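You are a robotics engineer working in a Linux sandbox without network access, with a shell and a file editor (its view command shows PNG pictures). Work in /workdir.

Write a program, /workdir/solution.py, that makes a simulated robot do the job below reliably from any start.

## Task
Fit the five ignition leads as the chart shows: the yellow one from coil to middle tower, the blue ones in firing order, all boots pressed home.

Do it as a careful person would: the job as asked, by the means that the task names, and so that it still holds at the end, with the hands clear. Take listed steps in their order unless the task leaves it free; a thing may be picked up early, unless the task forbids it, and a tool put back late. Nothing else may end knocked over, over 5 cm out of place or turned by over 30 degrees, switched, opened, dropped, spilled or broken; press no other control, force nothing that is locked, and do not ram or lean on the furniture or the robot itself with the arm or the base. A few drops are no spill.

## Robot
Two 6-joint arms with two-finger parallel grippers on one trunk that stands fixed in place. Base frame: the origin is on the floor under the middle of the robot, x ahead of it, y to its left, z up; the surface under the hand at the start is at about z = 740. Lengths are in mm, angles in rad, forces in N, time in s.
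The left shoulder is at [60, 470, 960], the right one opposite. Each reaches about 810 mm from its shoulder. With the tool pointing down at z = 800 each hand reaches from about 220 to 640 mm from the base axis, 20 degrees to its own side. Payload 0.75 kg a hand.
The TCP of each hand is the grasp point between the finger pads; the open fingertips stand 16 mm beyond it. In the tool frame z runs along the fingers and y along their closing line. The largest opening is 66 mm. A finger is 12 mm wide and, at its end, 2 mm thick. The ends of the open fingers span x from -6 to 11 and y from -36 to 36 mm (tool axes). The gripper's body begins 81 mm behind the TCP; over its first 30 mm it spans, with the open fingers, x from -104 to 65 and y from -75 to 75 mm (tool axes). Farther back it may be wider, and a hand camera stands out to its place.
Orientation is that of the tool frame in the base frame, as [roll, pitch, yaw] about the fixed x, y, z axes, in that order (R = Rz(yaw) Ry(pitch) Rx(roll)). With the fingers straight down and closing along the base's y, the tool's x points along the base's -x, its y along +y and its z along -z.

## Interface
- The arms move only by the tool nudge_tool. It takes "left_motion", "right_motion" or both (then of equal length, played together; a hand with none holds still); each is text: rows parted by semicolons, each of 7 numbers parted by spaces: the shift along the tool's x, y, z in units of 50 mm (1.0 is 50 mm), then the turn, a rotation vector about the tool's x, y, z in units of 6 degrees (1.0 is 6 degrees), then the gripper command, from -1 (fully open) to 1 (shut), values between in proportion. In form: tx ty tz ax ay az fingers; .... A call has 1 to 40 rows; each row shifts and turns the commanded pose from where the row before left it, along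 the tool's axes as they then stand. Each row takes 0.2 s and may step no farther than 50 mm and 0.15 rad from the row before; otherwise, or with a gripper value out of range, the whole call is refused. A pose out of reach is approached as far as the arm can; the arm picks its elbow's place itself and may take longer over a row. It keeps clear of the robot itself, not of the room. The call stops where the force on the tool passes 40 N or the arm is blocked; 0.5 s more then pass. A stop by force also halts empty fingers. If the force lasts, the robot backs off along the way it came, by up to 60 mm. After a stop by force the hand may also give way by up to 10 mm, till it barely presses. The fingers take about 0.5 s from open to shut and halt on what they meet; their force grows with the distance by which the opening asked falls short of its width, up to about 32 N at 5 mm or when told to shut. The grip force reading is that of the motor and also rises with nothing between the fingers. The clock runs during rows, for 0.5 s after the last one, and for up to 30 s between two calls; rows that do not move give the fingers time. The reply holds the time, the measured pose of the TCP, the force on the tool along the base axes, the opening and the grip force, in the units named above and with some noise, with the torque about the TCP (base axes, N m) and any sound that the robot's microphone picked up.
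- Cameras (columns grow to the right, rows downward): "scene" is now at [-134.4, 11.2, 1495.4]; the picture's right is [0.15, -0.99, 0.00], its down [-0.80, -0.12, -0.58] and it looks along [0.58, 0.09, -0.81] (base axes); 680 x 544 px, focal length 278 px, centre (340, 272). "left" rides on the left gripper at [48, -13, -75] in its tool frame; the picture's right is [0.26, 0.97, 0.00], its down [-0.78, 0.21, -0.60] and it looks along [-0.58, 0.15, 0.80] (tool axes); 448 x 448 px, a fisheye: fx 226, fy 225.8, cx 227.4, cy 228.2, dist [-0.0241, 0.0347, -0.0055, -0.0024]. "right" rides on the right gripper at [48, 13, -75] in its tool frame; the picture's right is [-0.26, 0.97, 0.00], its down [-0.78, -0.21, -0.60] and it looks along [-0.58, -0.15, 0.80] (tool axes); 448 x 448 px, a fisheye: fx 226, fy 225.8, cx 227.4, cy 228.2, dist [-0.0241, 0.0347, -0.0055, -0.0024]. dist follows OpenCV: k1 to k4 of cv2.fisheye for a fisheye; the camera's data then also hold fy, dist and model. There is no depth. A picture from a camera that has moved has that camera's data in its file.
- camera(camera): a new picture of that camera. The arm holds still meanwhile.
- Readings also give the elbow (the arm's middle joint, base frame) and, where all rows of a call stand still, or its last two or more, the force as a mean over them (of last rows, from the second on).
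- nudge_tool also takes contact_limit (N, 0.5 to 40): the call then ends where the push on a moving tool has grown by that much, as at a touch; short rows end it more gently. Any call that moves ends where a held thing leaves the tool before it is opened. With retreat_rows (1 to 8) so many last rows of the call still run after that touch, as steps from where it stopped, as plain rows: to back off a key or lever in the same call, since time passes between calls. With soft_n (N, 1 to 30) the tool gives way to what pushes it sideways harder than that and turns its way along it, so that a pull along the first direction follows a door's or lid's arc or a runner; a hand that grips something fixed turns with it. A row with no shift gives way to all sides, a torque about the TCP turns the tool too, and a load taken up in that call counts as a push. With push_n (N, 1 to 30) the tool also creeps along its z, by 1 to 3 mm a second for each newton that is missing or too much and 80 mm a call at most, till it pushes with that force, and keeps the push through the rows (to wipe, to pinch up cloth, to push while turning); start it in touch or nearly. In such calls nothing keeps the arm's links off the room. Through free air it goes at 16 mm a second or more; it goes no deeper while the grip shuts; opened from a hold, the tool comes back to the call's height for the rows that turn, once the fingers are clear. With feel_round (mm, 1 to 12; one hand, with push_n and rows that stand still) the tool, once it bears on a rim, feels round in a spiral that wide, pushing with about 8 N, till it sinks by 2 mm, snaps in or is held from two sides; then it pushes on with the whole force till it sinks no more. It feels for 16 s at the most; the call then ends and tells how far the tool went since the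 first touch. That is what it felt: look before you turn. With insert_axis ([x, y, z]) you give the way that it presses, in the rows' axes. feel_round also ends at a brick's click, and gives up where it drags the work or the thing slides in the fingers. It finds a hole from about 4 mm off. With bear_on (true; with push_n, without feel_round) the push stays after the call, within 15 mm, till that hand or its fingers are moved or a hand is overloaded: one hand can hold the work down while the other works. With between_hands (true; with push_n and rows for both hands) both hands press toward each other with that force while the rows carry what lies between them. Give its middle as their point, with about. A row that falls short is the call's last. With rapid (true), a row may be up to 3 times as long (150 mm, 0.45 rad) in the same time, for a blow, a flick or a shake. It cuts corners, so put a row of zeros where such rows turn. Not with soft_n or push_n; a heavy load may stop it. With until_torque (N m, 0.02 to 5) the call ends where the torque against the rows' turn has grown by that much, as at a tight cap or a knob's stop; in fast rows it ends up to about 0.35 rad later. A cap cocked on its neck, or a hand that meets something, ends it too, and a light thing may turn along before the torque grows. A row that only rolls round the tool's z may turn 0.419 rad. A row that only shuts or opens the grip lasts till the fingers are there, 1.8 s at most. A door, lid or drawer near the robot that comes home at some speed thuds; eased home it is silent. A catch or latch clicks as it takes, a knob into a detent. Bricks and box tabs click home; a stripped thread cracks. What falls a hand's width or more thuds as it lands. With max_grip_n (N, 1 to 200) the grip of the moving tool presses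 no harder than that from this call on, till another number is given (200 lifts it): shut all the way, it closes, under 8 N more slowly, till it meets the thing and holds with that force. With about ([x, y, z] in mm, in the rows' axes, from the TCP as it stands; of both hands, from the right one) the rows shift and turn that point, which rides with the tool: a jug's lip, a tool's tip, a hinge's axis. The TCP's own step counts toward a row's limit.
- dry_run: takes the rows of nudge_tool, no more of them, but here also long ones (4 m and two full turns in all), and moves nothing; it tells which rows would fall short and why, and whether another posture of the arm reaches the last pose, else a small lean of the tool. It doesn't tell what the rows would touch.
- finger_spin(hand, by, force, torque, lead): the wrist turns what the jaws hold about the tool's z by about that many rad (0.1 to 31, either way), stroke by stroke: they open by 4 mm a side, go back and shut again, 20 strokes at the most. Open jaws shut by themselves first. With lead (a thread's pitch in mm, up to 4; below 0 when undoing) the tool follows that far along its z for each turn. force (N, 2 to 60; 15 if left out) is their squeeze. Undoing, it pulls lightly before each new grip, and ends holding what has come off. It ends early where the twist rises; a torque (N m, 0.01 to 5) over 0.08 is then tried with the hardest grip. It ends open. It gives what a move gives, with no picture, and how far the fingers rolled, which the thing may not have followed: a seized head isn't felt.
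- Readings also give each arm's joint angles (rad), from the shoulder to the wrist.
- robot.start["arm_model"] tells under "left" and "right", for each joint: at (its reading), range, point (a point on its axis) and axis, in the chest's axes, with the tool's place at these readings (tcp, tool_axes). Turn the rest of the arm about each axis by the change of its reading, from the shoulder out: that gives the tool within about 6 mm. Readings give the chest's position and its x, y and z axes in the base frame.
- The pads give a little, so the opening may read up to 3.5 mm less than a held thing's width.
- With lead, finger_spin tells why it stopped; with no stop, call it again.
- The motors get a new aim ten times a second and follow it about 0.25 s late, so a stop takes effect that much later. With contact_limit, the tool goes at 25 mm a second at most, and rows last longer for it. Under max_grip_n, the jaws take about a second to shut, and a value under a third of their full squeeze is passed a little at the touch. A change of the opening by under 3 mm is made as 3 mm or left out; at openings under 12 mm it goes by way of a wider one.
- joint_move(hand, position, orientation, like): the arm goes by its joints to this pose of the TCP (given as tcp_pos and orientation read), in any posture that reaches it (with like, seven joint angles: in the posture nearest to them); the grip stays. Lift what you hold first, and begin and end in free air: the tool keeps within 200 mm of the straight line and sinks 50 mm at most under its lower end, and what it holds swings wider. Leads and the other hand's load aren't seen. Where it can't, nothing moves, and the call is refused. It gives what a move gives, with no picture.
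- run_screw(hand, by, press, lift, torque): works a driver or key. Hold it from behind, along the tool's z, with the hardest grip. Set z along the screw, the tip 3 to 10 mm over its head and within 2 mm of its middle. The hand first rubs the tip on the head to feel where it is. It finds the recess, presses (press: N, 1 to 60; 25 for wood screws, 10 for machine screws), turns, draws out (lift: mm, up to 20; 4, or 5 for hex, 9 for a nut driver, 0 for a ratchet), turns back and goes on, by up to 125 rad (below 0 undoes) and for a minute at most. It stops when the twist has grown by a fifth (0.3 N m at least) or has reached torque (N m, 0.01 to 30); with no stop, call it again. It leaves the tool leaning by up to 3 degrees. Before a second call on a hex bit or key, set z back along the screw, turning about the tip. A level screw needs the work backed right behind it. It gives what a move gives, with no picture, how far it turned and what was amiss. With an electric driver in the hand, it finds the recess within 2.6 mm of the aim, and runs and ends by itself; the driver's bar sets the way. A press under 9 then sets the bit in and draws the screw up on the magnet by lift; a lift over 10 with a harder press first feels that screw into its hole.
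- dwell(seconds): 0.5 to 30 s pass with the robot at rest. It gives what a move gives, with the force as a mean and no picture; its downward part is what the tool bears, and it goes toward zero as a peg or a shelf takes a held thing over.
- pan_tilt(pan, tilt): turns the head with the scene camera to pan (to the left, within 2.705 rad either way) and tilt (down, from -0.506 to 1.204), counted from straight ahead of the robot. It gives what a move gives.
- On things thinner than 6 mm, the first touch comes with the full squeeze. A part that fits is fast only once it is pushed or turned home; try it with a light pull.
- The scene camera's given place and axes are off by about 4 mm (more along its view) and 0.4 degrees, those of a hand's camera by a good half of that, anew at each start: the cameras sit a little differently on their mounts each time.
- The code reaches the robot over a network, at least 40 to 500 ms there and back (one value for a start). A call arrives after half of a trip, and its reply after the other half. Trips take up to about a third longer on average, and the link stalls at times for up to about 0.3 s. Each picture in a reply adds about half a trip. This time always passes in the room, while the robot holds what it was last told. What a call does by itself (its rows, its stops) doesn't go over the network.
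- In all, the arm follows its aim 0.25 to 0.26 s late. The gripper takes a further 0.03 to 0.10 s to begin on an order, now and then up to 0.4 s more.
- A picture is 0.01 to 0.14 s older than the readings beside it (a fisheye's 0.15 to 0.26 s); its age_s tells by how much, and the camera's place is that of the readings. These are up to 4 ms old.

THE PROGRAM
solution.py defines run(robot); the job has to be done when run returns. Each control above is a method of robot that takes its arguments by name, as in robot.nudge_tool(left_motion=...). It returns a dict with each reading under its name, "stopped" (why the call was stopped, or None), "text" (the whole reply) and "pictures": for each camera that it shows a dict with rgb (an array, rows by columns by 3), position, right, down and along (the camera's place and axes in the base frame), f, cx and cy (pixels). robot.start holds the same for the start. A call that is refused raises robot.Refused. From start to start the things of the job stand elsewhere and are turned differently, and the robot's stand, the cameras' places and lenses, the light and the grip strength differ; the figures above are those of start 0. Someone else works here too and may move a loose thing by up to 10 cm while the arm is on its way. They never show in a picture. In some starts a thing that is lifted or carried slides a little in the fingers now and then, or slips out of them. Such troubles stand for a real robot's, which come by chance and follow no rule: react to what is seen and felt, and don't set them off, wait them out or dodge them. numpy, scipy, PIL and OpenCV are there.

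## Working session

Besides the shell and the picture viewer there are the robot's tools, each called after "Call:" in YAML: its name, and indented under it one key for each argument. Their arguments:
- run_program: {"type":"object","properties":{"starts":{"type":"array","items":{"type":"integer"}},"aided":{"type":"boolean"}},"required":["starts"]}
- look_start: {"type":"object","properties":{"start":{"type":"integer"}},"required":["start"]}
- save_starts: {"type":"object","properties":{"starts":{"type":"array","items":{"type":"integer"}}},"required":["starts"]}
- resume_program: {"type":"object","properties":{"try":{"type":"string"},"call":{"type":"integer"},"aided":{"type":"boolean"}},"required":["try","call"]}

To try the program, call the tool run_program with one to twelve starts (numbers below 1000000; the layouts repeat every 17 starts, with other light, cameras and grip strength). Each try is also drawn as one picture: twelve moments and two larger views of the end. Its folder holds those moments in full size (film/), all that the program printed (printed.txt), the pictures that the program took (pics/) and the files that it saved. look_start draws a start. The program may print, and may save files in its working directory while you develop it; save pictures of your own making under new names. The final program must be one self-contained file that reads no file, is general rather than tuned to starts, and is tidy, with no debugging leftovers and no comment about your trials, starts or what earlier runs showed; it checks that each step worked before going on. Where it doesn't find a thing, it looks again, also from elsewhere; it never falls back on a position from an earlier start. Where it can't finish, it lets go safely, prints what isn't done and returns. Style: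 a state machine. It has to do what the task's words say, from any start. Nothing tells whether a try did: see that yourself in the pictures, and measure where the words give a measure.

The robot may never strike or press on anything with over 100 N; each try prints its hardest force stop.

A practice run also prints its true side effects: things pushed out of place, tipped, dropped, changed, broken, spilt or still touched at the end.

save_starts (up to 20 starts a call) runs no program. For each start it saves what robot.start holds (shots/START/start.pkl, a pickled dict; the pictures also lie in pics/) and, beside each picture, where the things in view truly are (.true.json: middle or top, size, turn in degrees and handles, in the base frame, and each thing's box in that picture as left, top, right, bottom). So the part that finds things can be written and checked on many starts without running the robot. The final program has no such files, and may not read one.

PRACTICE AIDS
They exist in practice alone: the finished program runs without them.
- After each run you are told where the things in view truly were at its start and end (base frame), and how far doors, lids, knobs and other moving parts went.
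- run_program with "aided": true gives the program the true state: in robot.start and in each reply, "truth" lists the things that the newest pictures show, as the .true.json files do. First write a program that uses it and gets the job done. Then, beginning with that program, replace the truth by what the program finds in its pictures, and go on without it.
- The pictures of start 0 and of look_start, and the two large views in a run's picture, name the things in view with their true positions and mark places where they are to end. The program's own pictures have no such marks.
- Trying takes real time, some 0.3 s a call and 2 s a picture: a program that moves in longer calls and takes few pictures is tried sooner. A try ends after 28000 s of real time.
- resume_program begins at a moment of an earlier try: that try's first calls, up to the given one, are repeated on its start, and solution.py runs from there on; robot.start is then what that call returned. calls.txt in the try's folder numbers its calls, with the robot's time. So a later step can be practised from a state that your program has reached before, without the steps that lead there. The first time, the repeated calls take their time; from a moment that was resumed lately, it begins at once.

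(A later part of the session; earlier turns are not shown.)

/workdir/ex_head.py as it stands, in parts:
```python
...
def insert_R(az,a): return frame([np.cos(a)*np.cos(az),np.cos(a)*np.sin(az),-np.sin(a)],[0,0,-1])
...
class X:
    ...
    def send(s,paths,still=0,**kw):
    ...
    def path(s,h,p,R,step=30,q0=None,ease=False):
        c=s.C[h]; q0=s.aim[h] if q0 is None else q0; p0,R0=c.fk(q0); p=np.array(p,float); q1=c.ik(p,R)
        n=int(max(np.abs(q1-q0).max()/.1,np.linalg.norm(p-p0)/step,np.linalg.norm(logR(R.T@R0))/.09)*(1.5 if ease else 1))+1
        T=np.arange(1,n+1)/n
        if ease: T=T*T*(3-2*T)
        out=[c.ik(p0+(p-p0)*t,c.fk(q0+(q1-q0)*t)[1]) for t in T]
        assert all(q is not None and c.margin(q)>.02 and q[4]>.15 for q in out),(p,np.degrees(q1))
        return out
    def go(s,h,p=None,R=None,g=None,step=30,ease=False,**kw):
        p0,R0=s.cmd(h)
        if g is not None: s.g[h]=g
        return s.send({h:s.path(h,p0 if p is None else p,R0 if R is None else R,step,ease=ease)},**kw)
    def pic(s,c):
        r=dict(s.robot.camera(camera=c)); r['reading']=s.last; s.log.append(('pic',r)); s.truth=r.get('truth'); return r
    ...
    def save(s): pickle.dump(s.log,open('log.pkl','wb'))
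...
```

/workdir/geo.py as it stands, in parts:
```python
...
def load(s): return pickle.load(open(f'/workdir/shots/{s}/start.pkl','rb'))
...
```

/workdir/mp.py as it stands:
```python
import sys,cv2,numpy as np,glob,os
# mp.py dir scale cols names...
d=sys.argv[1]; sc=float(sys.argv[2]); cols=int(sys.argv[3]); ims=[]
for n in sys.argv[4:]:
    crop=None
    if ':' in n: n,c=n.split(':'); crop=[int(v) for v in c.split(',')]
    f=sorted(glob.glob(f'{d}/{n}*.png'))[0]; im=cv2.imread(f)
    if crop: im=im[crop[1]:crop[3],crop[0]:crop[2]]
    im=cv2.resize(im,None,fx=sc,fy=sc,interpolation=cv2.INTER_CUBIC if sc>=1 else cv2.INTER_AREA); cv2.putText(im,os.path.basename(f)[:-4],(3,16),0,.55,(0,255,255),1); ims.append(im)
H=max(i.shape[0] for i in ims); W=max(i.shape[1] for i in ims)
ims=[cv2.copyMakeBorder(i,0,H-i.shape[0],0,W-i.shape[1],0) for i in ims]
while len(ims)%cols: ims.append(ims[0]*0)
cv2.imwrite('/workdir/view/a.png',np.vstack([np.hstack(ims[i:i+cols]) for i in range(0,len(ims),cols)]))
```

View /workdir/view/a.png

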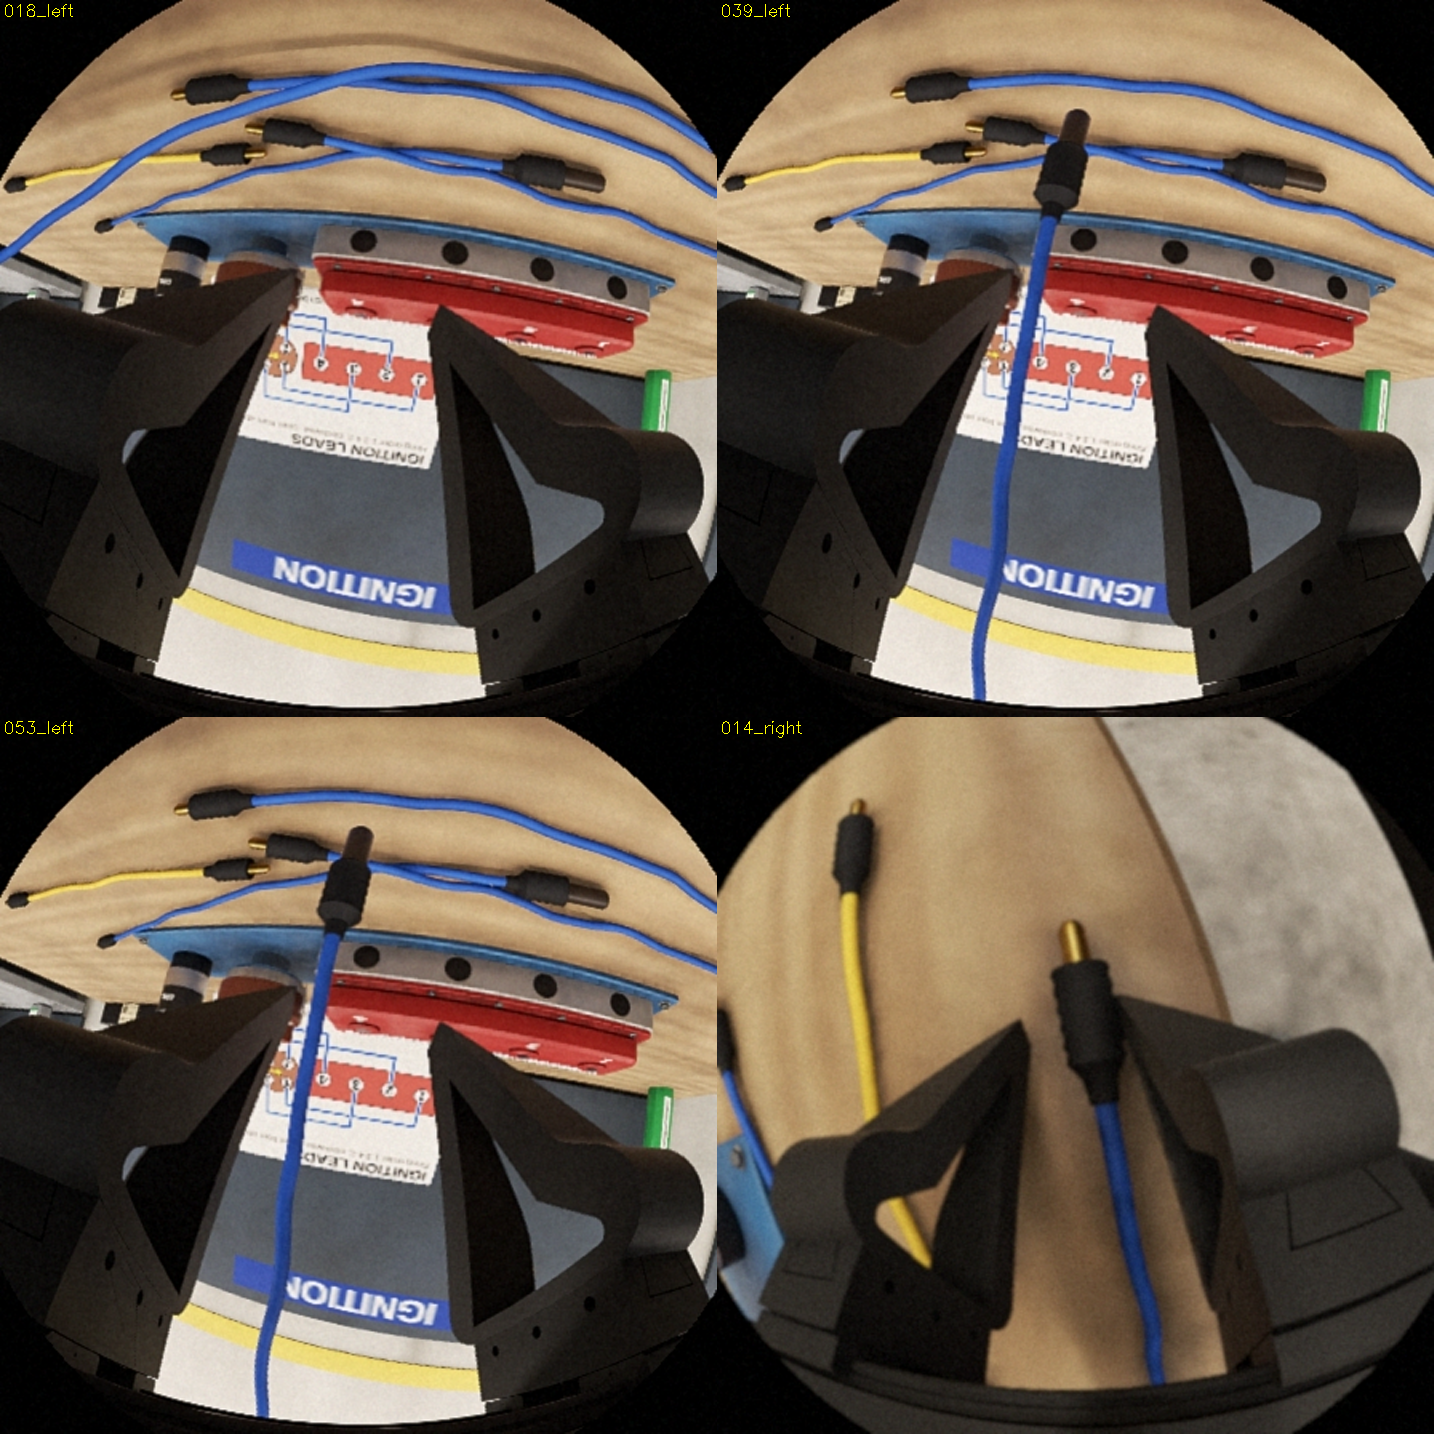

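View /workdir/start0/pics/000_scene.png

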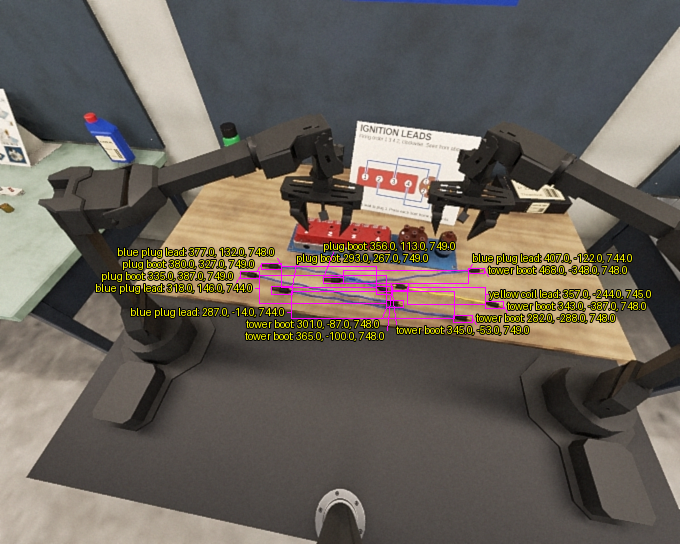

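```bash
cd /workdir; cat shots/0/pics/000_scene.true.json | head -c 1500; echo; cat shots/0/pics/000_left.json; echo; python3 - <<'E'
import pickle
s=pickle.load(open('shots/0/start.pkl','rb'))
print(s.keys()); print(s['arm_model']); print(s['pictures']['left'].keys())
E
cat ba0.py | head -60
```

```text
{"time_s": 0.0, "things": [{"name": "blue plug lead", "centre": [287.0, -14.0, 744.0], "corners": [[293.0, 236.0, 749.0], [282.0, -264.0, 748.0], [282.0, -264.0, 748.0], [293.0, 236.0, 749.0]], "top_z": 750.0, "box": [291, 291, 454, 318]}, {"name": "plug boot", "centre": [293.0, 267.0, 749.0], "size": [20.0, 20.0, 66.0], "yaw": 179.0, "tilt": 90, "foot_top_z": [736.0, 762.0], "box": [271, 286, 292, 294]}, {"name": "tower boot", "centre": [282.0, -288.0, 748.0], "size": [17.0, 17.0, 52.0], "yaw": 179.0, "tilt": 90, "foot_top_z": [737.0, 759.0], "box": [453, 315, 472, 322]}, {"name": "blue plug lead", "centre": [318.0, 146.0, 744.0], "corners": [[303.0, -63.0, 748.0], [303.0, -63.0, 748.0], [333.0, 356.0, 749.0], [333.0, 356.0, 749.0]], "top_z": 750.0, "box": [259, 275, 386, 303]}, {"name": "plug boot", "centre": [335.0, 387.0, 749.0], "size": [20.0, 20.0, 66.0], "yaw": 176.0, "tilt": 90, "foot_top_z": [736.0, 762.0], "box": [240, 271, 259, 278]}, {"name": "tower boot", "centre": [301.0, -87.0, 748.0], "size": [17.0, 17.0, 52.0], "yaw": 176.0, "tilt": 90, "foot_top_z": [737.0, 759.0], "box": [386, 300, 403, 307]}, {"name": "blue plug lead", "centre": [407.0, -122.0, 744.0], "corners": [[359.0, 82.0, 749.0], [462.0, -325.0, 748.0], [462.0, -325.0, 748.0], [359.0, 82.0, 749.0]], "top_z": 750.0, "box": [343, 270, 468, 283]}, {"name": "plug boot", "centre": [356.0, 113.0, 749.0], "size": [20.0, 20.0, 66.0], "yaw": -174.0, "tilt": 90, "foot_top_z": [736.0, 762.0], "box": [323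, 277, 
{"position": [222.1, 98.5, 1153.4], "right": [-0.2541, 0.9671, 0.0119], "down": [0.7803, 0.1977, 0.5934], "along": [0.5715, 0.16, -0.8048], "f": 226.0, "cx": 227.4, "cy": 228.2, "fy": 225.8, "dist": [-0.0241, 0.0347, -0.0055, -0.0024], "model": "fisheye", "age_s": 0.215}
dict_keys(['stopped', 'text', 't', 'left_tcp_pos', 'left_orientation', 'left_contact_force', 'left_wrist_torque', 'left_gripper_width', 'left_finger_force', 'left_joint angles', 'left_elbow', 'right_tcp_pos', 'right_orientation', 'right_contact_force', 'right_wrist_torque', 'right_gripper_width', 'right_finger_force', 'right_joint angles', 'right_elbow', 'chest position', 'chest axes', 'head pan, tilt', 'pictures', 'arm_model'])
{'left': {'at': [1.04493, 0.20525, 0.0, 1.24494, 0.0, 1.70484, 1.04388], 'range': [[-3.05433, 3.05433], [-1.81514, 1.22173], [0.0, 0.0], [0.03491, 3.10669], [-3.05433, 3.05433], [-1.8326, 2.19911], [-3.05433, 3.05433]], 'point': [[60.0, 470.0, -48.0], [60.0, 470.0, 0.0], [60.0, 470.0, 0.0], [120.0, 366.7, 281.6], [219.6, 195.0, 305.6], [269.4, 109.1, 317.6], [268.7, 110.3, 212.9]], 'axis': [[0.0, 0.0, -1.0], [0.8649, 0.5019, 0.0], [0.0, 0.0, 0.0], [0.8649, 0.5019, 0.0], [-0.4983, 0.8586, -0.1203], [0.8649, 0.5019, 0.0001], [0.0067, -0.0116, 0.9999]], 'slides': [False, False, False, False, False, False, False], 'tcp': [268.2, 111.4, 117.9], 'tool_axes': [[-1.0, 0.0003, 0.0059], [0.0003, 0.9999, 0.0116], [-0.0059, 0.0116, -0.9999]]}, 'right': {'at': [0.87616, 0.13334, 0.0, 1.38841, 0.0007, 1.63415, 0.87493], 'range': [[-3.05433, 3.05433], [-1.81514, 1.22173], [0.0, 0.0], [0.03491, 3.10669], [-3.05433, 3.05433], [-1.8326, 2.19911], [-3.05433, 3.05433]], 'point': [[60.0, -470.0, -48.1], [60.0, -470.0, 0.0], [60.0, -470.0, 0.0], [123.3, -394.0, 289.4], [251.2, -240.5, 299.2],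 [315.1, -163.8, 304.1], [314.1, -164.9, 199.4]], 'axis': [[0.0, 0.0, 1.0], [-0.7683, 0.6401, 0.0], [0.0, 0.0, 0.0], [-0.7683, 0.6401, 0.0], [0.6393, 0.7674, 0.049], [-0.7683, 0.6401, 0.0007], [-0.0097, -0.0105, -0.9999]], 'slides': [False, False, False, False, False, False, False], 'tcp': [313.2, -165.9, 104.4], 'tool_axes': [[-1.0, -0.0004, 0.0089], [-0.0005, 0.9999, -0.0105], [-0.0089, -0.0105, -0.9999]]}}
dict_keys(['position', 'right', 'down', 'along', 'f', 'cx', 'cy', 'fy', 'dist', 'model', 'age_s', 'rgb'])
from geo import *
import json
from scipy.optimize import least_squares
np.set_printoptions(precision=1,suppress=True,linewidth=200)
obs={
'005_right':((0,0),dict(T2=(453,319),T4=(343,350),C=(412,379),T1=(472,406),T3=(376,429),P3=(720,281),NR=(176,301),b5=(553,213),b4=(670,195),b3=(735,190))),
'010_right':((762,0),dict(T2=(1186,304),T4=(1057,342),C=(1140,376),T1=(1213,407),T3=(1104,433),P4=(1383,291),P3=(1498,266),NR=(902,295),b5=(1309,185),b4=(1441,169),b3=(1510,166))),
'012_right':((0,762),dict(K=(62,1143),T4=(299,1054),T2=(425,1053),C=(341,1078),T1=(371,1099),b5=(534,958),b4=(608,989),b3=(641,1004))),
'031_left':((762,762),dict(P4=(820,1029),P2=(1178,1090),P1=(1351,1133),b5=(825,914),b4=(964,914),b3=(1106,931),b2=(1253,969),b1=(1398,1029),NL=(1415,1013))),
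'007_right':((0,0),dict(T2=(632,248),T4=(506,273),T3=(519,391),K=(291,425),NR=(229,242),b5=(688,160),P4=(752,262))),
'029_left':((762,0),dict(P1=(1112,345),P3=(836,299),b4=(835,201),b3=(916,204),b2=(1018,214),b1=(1176,244),NL=(1238,231),FL=(1186,378))),
'033_left':((0,762),dict(P1=(513,1088),P2=(351,1088),b1=(535,932),b2=(327,980),b3=(245,1010),b4=(196,1030),NL=(645,815),FL=(658,1007))),
'003_scene':(None,dict(P1=(172,146),P2=(309,161),P3=(449,177),P4=(591,193),T1=(762,157),T3=(852,167),C=(806,192),T2=(762,219),T4=(853,231),K=(1024,196),NL=(65,284),NR=(1043,402)))}
cams=[];O=[]
names=sorted({k for o in obs.values() for k in o[1]})
for i,(n,(off,o)) in enumerate(obs.items()):
    p=json.load(open(f'runs/003_start0/pics/{n}.json')); p['position']=np.array(p['position']); cams.append(p)
    for k,uv in o.items():
        uv=(np.array(uv)+.5)/6-.5+(280,200) if off is None else (np.array(uv)-off+.5)/1.7-.5
        O.append((i,names.index(k),uv))
X0=np.zeros((len(names),3))
for j in range(len(names)):
    X0[j]=np.mean([onz(cams[i],uv,790)[0] for i,jj,uv in O if jj==j and i not in (2,6)],0)
def res(v):
    X=v[:X0.size].reshape(-1,3); C=v[X0.size:].reshape(-1,6); r=[]
    for i,j,uv in O:
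        R=Rot.from_rotvec(np.radians(C[i,3:])).as_matrix()@camR(cams[i])
        r+=list((proj_cam(cams[i],(X[j]-cams[i]['position']-C[i,:3])@R)[0]-uv)/.5)
    r+=list((C[:-1]/[8,8,8,3,3,3]).ravel())+list(C[-1]/[3,3,3,.3,.3,.3])
    r+=[(X[names.index(k),2]-751)/2 for k in ('NL','NR','FL')]
    return np.array(r)
s=least_squares(res,np.r_[X0.ravel(),np.zeros(6*len(cams))],loss='soft_l1')
X=s.x[:X0.size].reshape(-1,3)
for n,x in zip(names,X): print(n,x,x-X[names.index('C')])
for n,c in zip(obs,s.x[X0.size:].reshape(-1,6)): print(n,c)
print(np.std(s.fun[:2*len(O)])*.5)
```

```bash
cd /workdir; cat ex_head.py > solution.py; cat >> solution.py <<'E'
def run(robot):
    x=X(robot,quiet=True)
    x.send({'left':x.path('left',(300,380,1050),insert_R(0,rad(90))),'right':x.path('right',(300,-380,1050),insert_R(0,rad(90)))},still=3)
    x.pic('scene')
    im=x.log[-1][1]['pictures']['scene']; a=im['rgb'].astype(int)
    m=(a[...,0]>1.9*a[...,1])&(a[...,0]>1.9*a[...,2])&(a[...,0]>110)
    v,u=np.nonzero(m); d=np.array(im['along'])+np.outer((u-im['cx'])/im['f'],im['right'])+np.outer((v-im['cy'])/im['f'],im['down'])
    P=np.array(im['position'])+d*((810-im['position'][2])/d[:,2])[:,None]; P=P[(P[:,0]>450)&(P[:,0]<620)&(abs(P[:,1])<450)]
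    yl=np.percentile(P[:,1],99); oy=yl-256; print('oy',oy)
    L=[(450,220,930,0,90),(470,220,900,-5,60),(500,222,890,0,38),(500,143,890,-10,38),(480,64,920,-20,60),(440,0,960,-30,85),(400,100,1000,-10,80),(500,64,890,-15,42),(520,300,900,-80,60),(330,100,900,-15,42),(330,300,860,-10,100)]
    Rr=[(450,-240,940,0,90),(480,-240,910,0,60),(505,-242,905,-10,34),(500,-131,895,-10,34),(500,-131,895,0,42),(480,-131,920,10,65),(500,-131,930,20,100),(440,-40,960,30,85),(500,-16,890,5,42),(480,-320,920,75,60),(330,-100,900,10,55),(330,-300,860,10,100)]
    for h,V in (('left',L),('right',Rr)):
        for (px,py,pz,az,a) in V:
            try: x.go(h,(px,py+oy,pz),insert_R(rad(az),rad(a)),still=4,ease=True)
            except (AssertionError,TypeError,AttributeError) as e: print('skip',h,px,py,pz,az,a); continue
            x.pic(h)
        s=1 if h=='left' else -1
        x.go(h,(300,380*s,1050),insert_R(0,rad(90)))
    x.save()
E
```

```text
(no output)
```

Call:
run_program:
  starts: [0,1,2,3]
  aided: true

```text
start 0: the program ran to its end; ended at 160 s after 52 calls; force stops 0; side effects: none; picture: runs/010_start0/film.png
truly, at the start (base frame, mm): blue plug lead middle [287.0, -14.0, 744.0]; plug boot middle [293.0, 267.0, 749.0], turned 179.0 degrees; tower boot middle [282.0, -288.0, 748.0], turned 179.0 degrees; blue plug lead middle [318.0, 146.0, 744.0]; plug boot middle [335.0, 387.0, 749.0], turned 176.0 degrees; tower boot middle [301.0, -87.0, 748.0], turned 176.0 degrees; blue plug lead middle [407.0, -122.0, 744.0]; plug boot middle [356.0, 113.0, 749.0], turned -174.0 degrees; tower boot middle [468.0, -348.0, 748.0], turned -166.0 degrees; blue plug lead middle [377.0, 132.0, 748.0]; plug boot middle [380.0, 327.0, 749.0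], turned -178.0 degrees; tower boot middle [345.0, -53.0, 749.0], turned -7.0 degrees; yellow coil lead middle [357.0, -244.0, 745.0]; tower boot middle [365.0, -100.0, 748.0], turned 178.0 degrees; tower boot middle [343.0, -387.0, 748.0], turned 173.0 degrees
truly, at the end (base frame, mm): blue plug lead middle [287.0, -14.0, 744.0]; plug boot middle [293.0, 267.0, 749.0], turned 179.0 degrees; tower boot middle [282.0, -288.0, 748.0], turned 179.0 degrees; blue plug lead middle [318.0, 146.0, 744.0]; plug boot middle [335.0, 387.0, 749.0], turned 176.0 degrees; tower boot middle [301.0, -87.0, 748.0], turned 176.0 degrees; blue plug lead middle [407.0, -122.0, 744.0]; plug boot middle [356.0, 113.0, 749.0], turned -174.0 degrees; tower boot middle [468.0, -348.0, 748.0], turned -166.0 degrees; blue plug lead middle [377.0, 132.0, 748.0]; plug boot middle [380.0, 327.0, 749.0], turned -178.0 degrees; tower boot middle [345.0, -53.0, 749.0], turned -7.0 degrees; yellow coil lead middle [357.0, -244.0, 745.0]; tower boot middle [365.0, -100.0, 748.0], turned 178.0 degrees; tower boot middle [343.0, -387.0, 748.0], turned 173.0 degrees
oy 0.8944326878732909
skip left 440 0 960 -30 85
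skip right 500 -131 930 20 100

start 1: the program ran to its end; ended at 176 s after 56 calls; force stops 0; side effects: none; picture: runs/010_start1/film.png
truly, at the start (base frame, mm): blue plug lead middle [283.0, -73.0, 744.0]; plug boot middle [274.0, 208.0, 749.0], turned -178.0 degrees; tower boot middle [292.0, -347.0, 748.0], turned -178.0 degrees; blue plug lead middle [342.0, 12.0, 744.0]; plug boot middle [376.0, 251.0, 749.0], turned 173.0 degrees; tower boot middle [308.0, -220.0, 748.0], turned 172.0 degrees; blue plug lead middle [358.0, -104.0, 744.0]; plug boot middle [383.0, 136.0, 749.0], turned 169.0 degrees; tower boot middle [351.0, -337.0, 748.0], turned 178.0 degrees; blue plug lead middle [418.0, 141.0, 745.0]; plug boot middle [409.0, 337.0, 749.0], turned -177.0 degrees; tower boot middle [426.0, -47.0, 748.0], turned -177.0 degrees; yellow coil lead middle [412.0, -332.0, 745.0]; tower boot middle [411.0, -188.0, 748.0], turned -180.0 degrees; tower boot middle [413.0, -476.0, 748.0], turned -180.0 degrees
truly, at the end (base frame, mm): blue plug lead middle [283.0, -73.0, 744.0]; plug boot middle [274.0, 208.0, 749.0], turned -178.0 degrees; tower boot middle [292.0, -347.0, 748.0], turned -178.0 degrees; blue plug lead middle [342.0, 12.0, 744.0]; plug boot middle [376.0, 251.0, 749.0], turned 173.0 degrees; tower boot middle [308.0, -220.0, 748.0], turned 172.0 degrees; blue plug lead middle [358.0, -104.0, 744.0]; plug boot middle [383.0, 136.0, 749.0], turned 169.0 degrees; tower boot middle [351.0, -337.0, 748.0], turned 178.0 degrees; blue plug lead middle [418.0, 141.0, 745.0]; plug boot middle [409.0, 337.0, 749.0], turned -177.0 degrees; tower boot middle [426.0, -47.0, 748.0], turned -177.0 degrees; yellow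 coil lead middle [412.0, -332.0, 745.0]; tower boot middle [411.0, -188.0, 748.0], turned -180.0 degrees; tower boot middle [413.0, -476.0, 748.0], turned -180.0 degrees
oy -46.52350495667213
skip left 440 0 960 -30 85

start 2: the program ran to its end; ended at 170 s after 52 calls; force stops 0; side effects: none; picture: runs/010_start2/film.png
truly, at the start (base frame, mm): blue plug lead middle [310.0, -32.0, 747.0]; plug boot middle [371.0, 242.0, 750.0], turned 145.0 degrees; tower boot middle [277.0, -303.0, 748.0], turned 175.0 degrees; blue plug lead middle [322.0, 136.0, 744.0]; plug boot middle [332.0, 375.0, 749.0], turned 169.0 degrees; tower boot middle [331.0, -98.0, 748.0], turned 180.0 degrees; blue plug lead middle [350.0, -96.0, 744.0]; plug boot middle [356.0, 145.0, 749.0], turned 176.0 degrees; tower boot middle [344.0, -330.0, 748.0], turned 179.0 degrees; blue plug lead middle [396.0, 201.0, 745.0]; plug boot middle [398.0, 397.0, 749.0], turned 179.0 degrees; tower boot middle [394.0, 12.0, 748.0], turned 179.0 degrees; yellow coil lead middle [411.0, -206.0, 745.0]; tower boot middle [400.0, -62.0, 748.0], turned -176.0 degrees; tower boot middle [421.0, -350.0, 748.0], turned -176.0 degrees
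truly, at the end (base frame, mm): blue plug lead middle [310.0, -32.0, 747.0]; plug boot middle [371.0, 242.0, 750.0], turned 145.0 degrees; tower boot middle [277.0, -303.0, 748.0], turned 175.0 degrees; blue plug lead middle [322.0, 136.0, 744.0]; plug boot middle [332.0, 375.0, 749.0], turned 169.0 degrees; tower boot middle [331.0, -98.0, 748.0], turned 180.0 degrees; blue plug lead middle [350.0, -96.0, 744.0]; plug boot middle [356.0, 145.0, 749.0], turned 176.0 degrees; tower boot middle [344.0, -330.0, 748.0], turned 179.0 degrees; blue plug lead middle [396.0, 201.0, 745.0]; plug boot middle [398.0, 397.0, 749.0], turned 179.0 degrees; tower boot middle [394.0, 12.0, 748.0], turned 179.0 degrees; yellow coil lead middle [411.0, -206.0, 745.0]; tower boot middle [400.0, -62.0, 748.0], turned -176.0 degrees; tower boot middle [421.0, -350.0, 748.0], turned -176.0 degrees
oy 5.286230259840238
skip left 440 0 960 -30 85
skip right 500 -131 930 20 100

start 3: the program ran to its end; ended at 176 s after 56 calls; force stops 0; side effects: none; picture: runs/010_start3/film.png
truly, at the start (base frame, mm): blue plug lead middle [352.0, -140.0, 744.0]; plug boot middle [340.0, 140.0, 749.0], turned -177.0 degrees; tower boot middle [366.0, -414.0, 748.0], turned -176.0 degrees; blue plug lead middle [367.0, 92.0, 744.0]; plug boot middle [369.0, 333.0, 749.0], turned 180.0 degrees; tower boot middle [365.0, -142.0, 748.0], turned 180.0 degrees; blue plug lead middle [424.0, -84.0, 745.0]; plug boot middle [431.0, 155.0, 749.0], turned 171.0 degrees; tower boot middle [472.0, -310.0, 749.0], turned -165.0 degrees; blue plug lead middle [484.0, 129.0, 745.0]; plug boot middle [509.0, 323.0, 749.0], turned 173.0 degrees; tower boot middle [461.0, -59.0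, 748.0], turned 173.0 degrees; yellow coil lead middle [466.0, -336.0, 745.0]; tower boot middle [446.0, -193.0, 748.0], turned -171.0 degrees; tower boot middle [486.0, -478.0, 748.0], turned -172.0 degrees
truly, at the end (base frame, mm): blue plug lead middle [352.0, -140.0, 744.0]; plug boot middle [340.0, 140.0, 749.0], turned -177.0 degrees; tower boot middle [366.0, -414.0, 748.0], turned -176.0 degrees; blue plug lead middle [367.0, 92.0, 744.0]; plug boot middle [369.0, 333.0, 749.0], turned 180.0 degrees; tower boot middle [365.0, -142.0, 748.0], turned 180.0 degrees; blue plug lead middle [424.0, -84.0, 745.0]; plug boot middle [431.0, 155.0, 749.0], turned 171.0 degrees; tower boot middle [472.0, -310.0, 749.0], turned -165.0 degrees; blue plug lead middle [484.0, 129.0, 745.0]; plug boot middle [509.0, 323.0, 749.0], turned 173.0 degrees; tower boot middle [461.0, -59.0, 748.0], turned 173.0 degrees; yellow coil lead middle [466.0, -336.0, 745.0]; tower boot middle [446.0, -193.0, 748.0], turned -171.0 degrees; tower boot middle [486.0, -478.0, 748.0], turned -172.0 degrees
oy -42.70128585579647
skip left 440 0 960 -30 85
```

```bash
cd /workdir; ls runs/010_start0/pics/*.png | xargs -n1 basename | tr '\n' ' '; python3 mp.py runs/010_start0/pics 1 4 $(ls runs/010_start0/pics/*left.png | xargs -n1 basename | sed 's/.png//' | tail -n +2); cp view/a.png view/b.png;  python3 mp.py runs/010_start0/pics 1 4 $(ls runs/010_start0/pics/*right.png | xargs -n1 basename | sed 's/.png//' | tail -n +2)
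```

```text
000_left.png 000_right.png 000_scene.png 002_scene.png 004_left.png 007_left.png 010_left.png 012_left.png 015_left.png 017_left.png 020_left.png 024_left.png 028_left.png 033_left.png 037_right.png 040_right.png 043_right.png 045_right.png 048_right.png 050_right.png 053_right.png 055_right.png 059_right.png 063_right.png 067_right.png 
```

View /workdir/view/b.png

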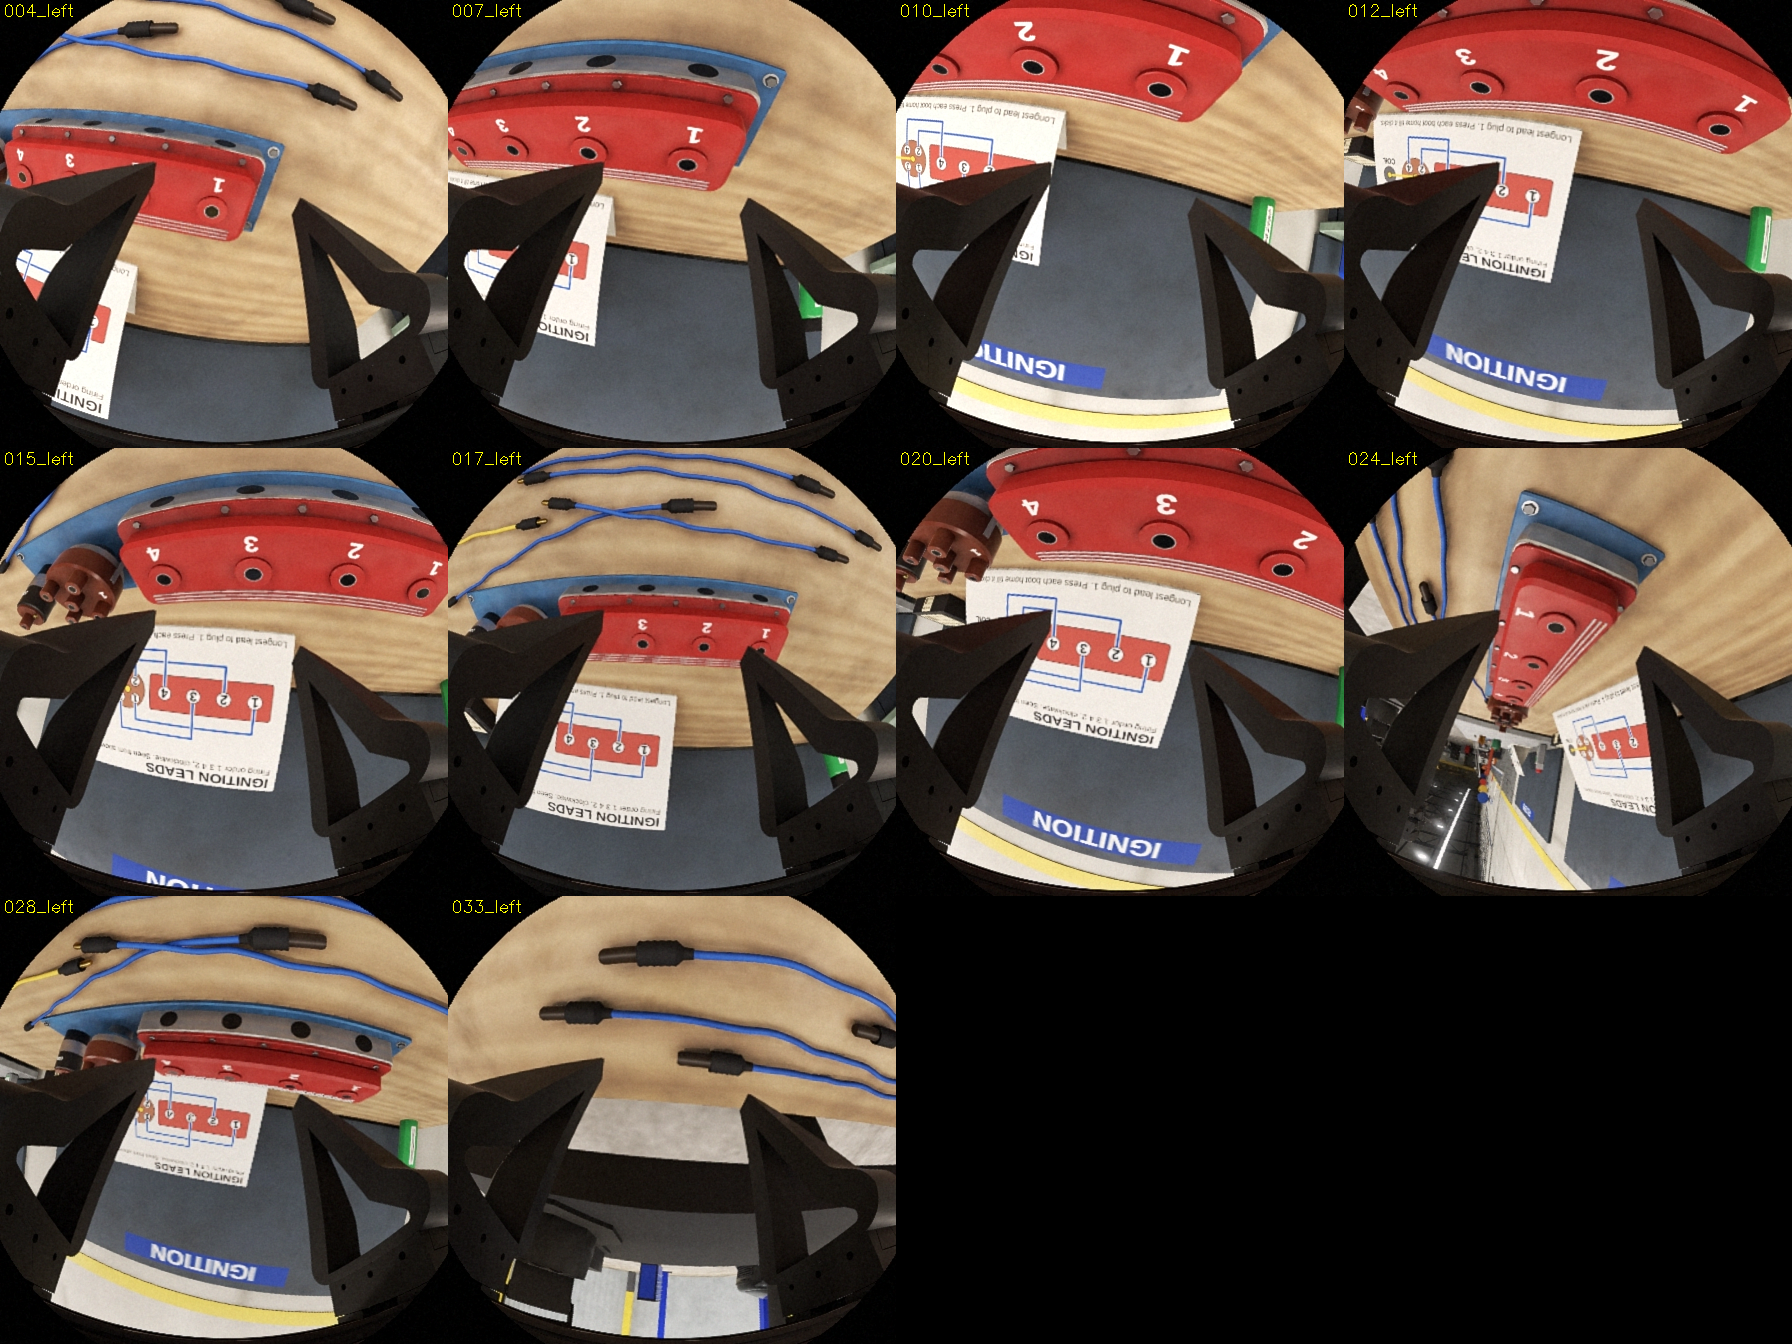

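View /workdir/view/a.png

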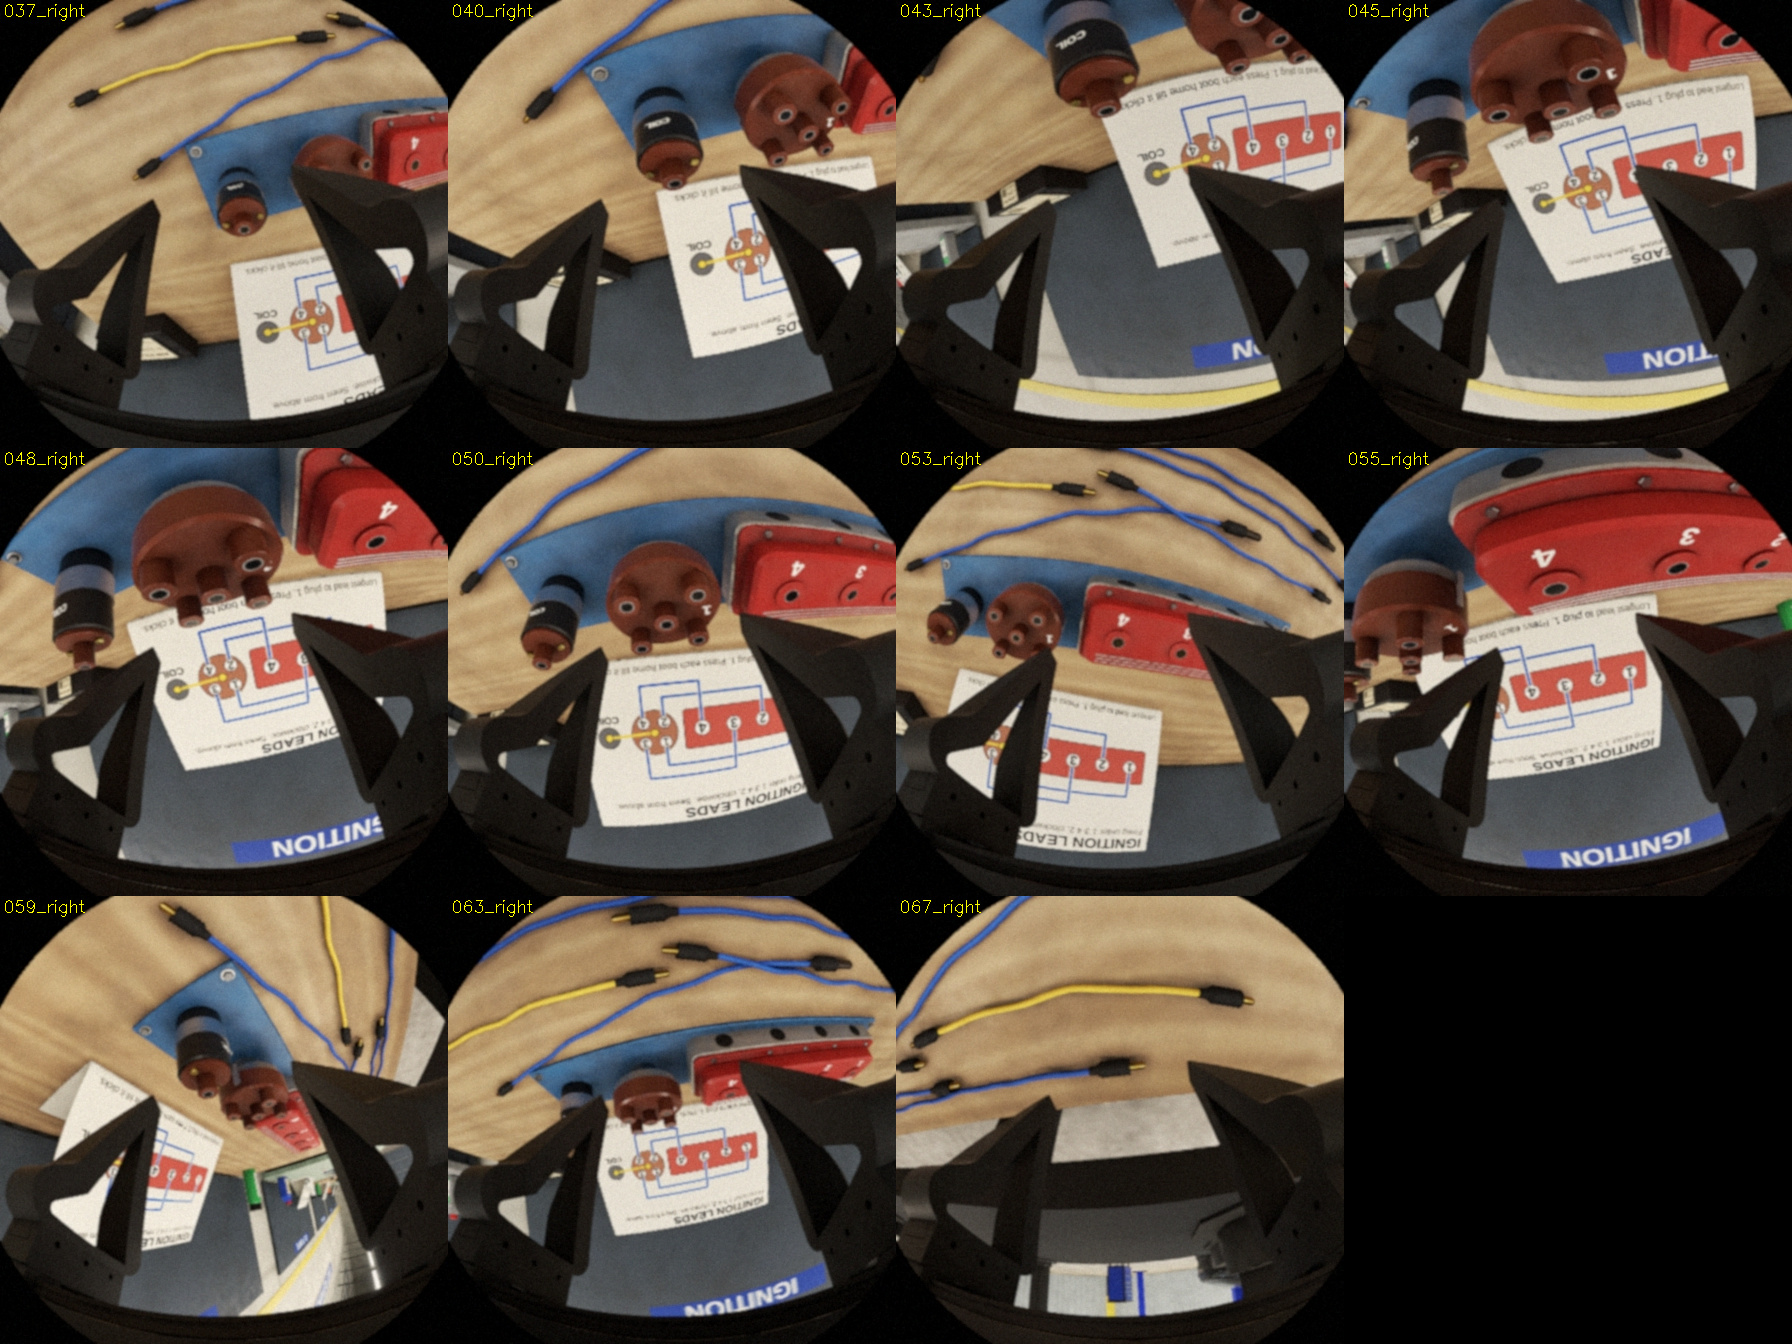

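```bash
cd /workdir; python3 - <<'E'
import pickle,cv2,numpy as np
rows=[]
for s in (1,2,3):
    L=pickle.load(open(f'runs/010_start{s}/log.pkl','rb'))
    P=[(list(r['pictures'])[0],list(r['pictures'].values())[0]) for k,r in L if k=='pic']
    l=[p for n,p in P if n=='left']; r=[p for n,p in P if n=='right']
    rows.append(np.hstack([p['rgb'] for p in (l[1],l[4],r[1],r[5])]))
    print(len(l),len(r),[ (p['f'],p['cx'],p['cy']) for p in (l[0],r[0])])
cv2.imwrite('view/a.png',np.vstack(rows)[...,::-1])
E
```

```text
10 12 [(226.0, 227.4, 228.2), (226.0, 227.4, 228.2)]
10 11 [(226.0, 227.4, 228.2), (226.0, 227.4, 228.2)]
10 12 [(226.0, 227.4, 228.2), (226.0, 227.4, 228.2)]
```

View /workdir/view/a.png

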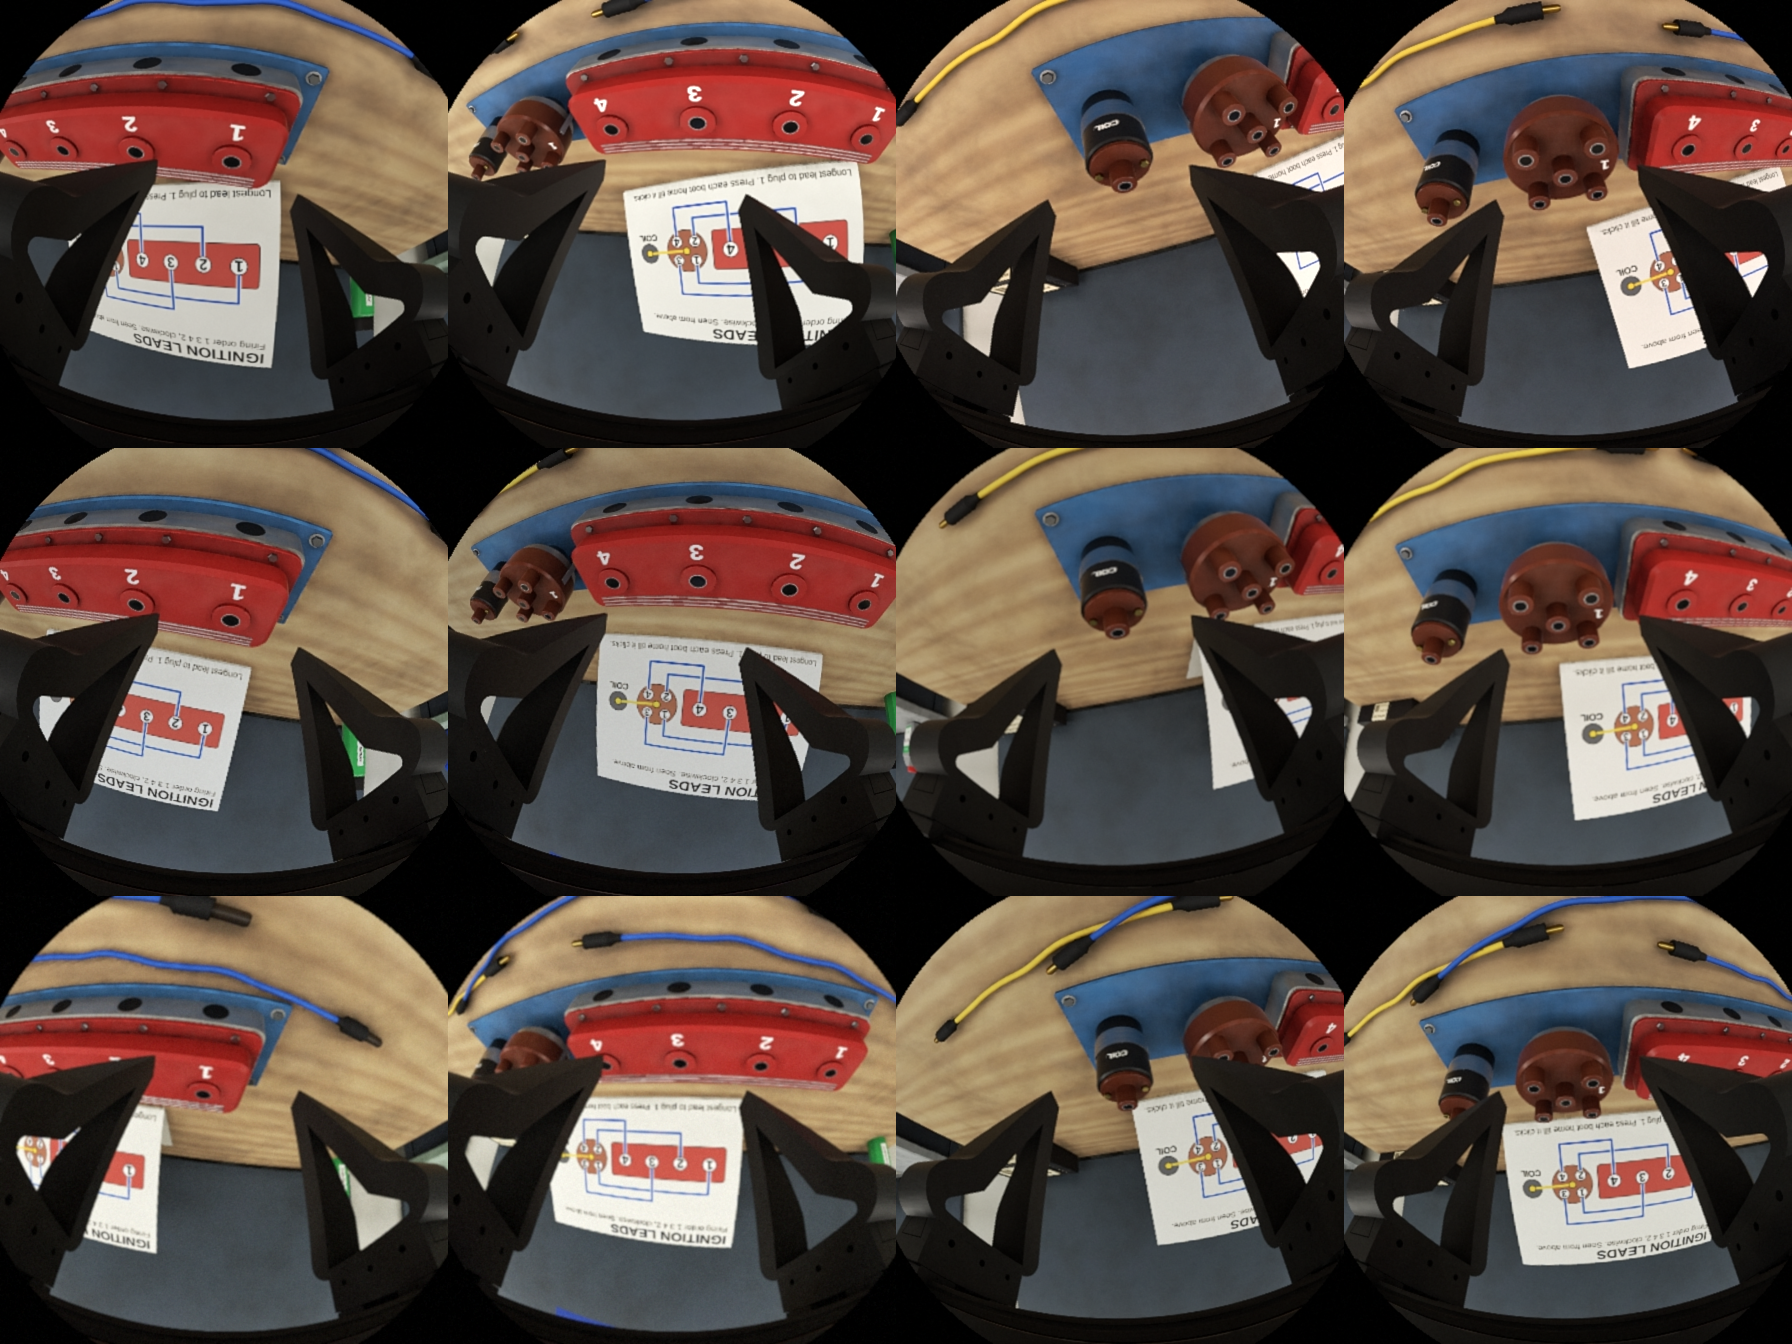

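```bash
cd /workdir
python3 mp.py runs/010_start1/pics 3.2 2 007_left:120,20,400,220 015_left:0,20,280,220 040_right:120,30,400,230 050_right:40,40,320,240; ls runs/010_start1/pics/*.png | xargs -n1 basename | tr '\n' ' '
```

```text
000_left.png 000_right.png 000_scene.png 002_scene.png 004_left.png 007_left.png 009_left.png 012_left.png 014_left.png 017_left.png 019_left.png 023_left.png 027_left.png 032_left.png 036_right.png 039_right.png 042_right.png 044_right.png 047_right.png 049_right.png 053_right.png 057_right.png 060_right.png 064_right.png 068_right.png 072_right.png Traceback (most recent call last):
  File "/workdir/mp.py", line 7, in <module>
    f=sorted(glob.glob(f'{d}/{n}*.png'))[0]; im=cv2.imread(f)
      ~~~~~~~~~~~~~~~~~~~~~~~~~~~~~~~~~~^^^
IndexError: list index out of range
```

```bash
cd /workdir; python3 mp.py runs/010_start1/pics 3.2 2 012_left:100,0,380,200 014_left:0,20,280,220 039_right:120,30,400,230 049_right:40,40,320,240
```

```text
(no output)
```

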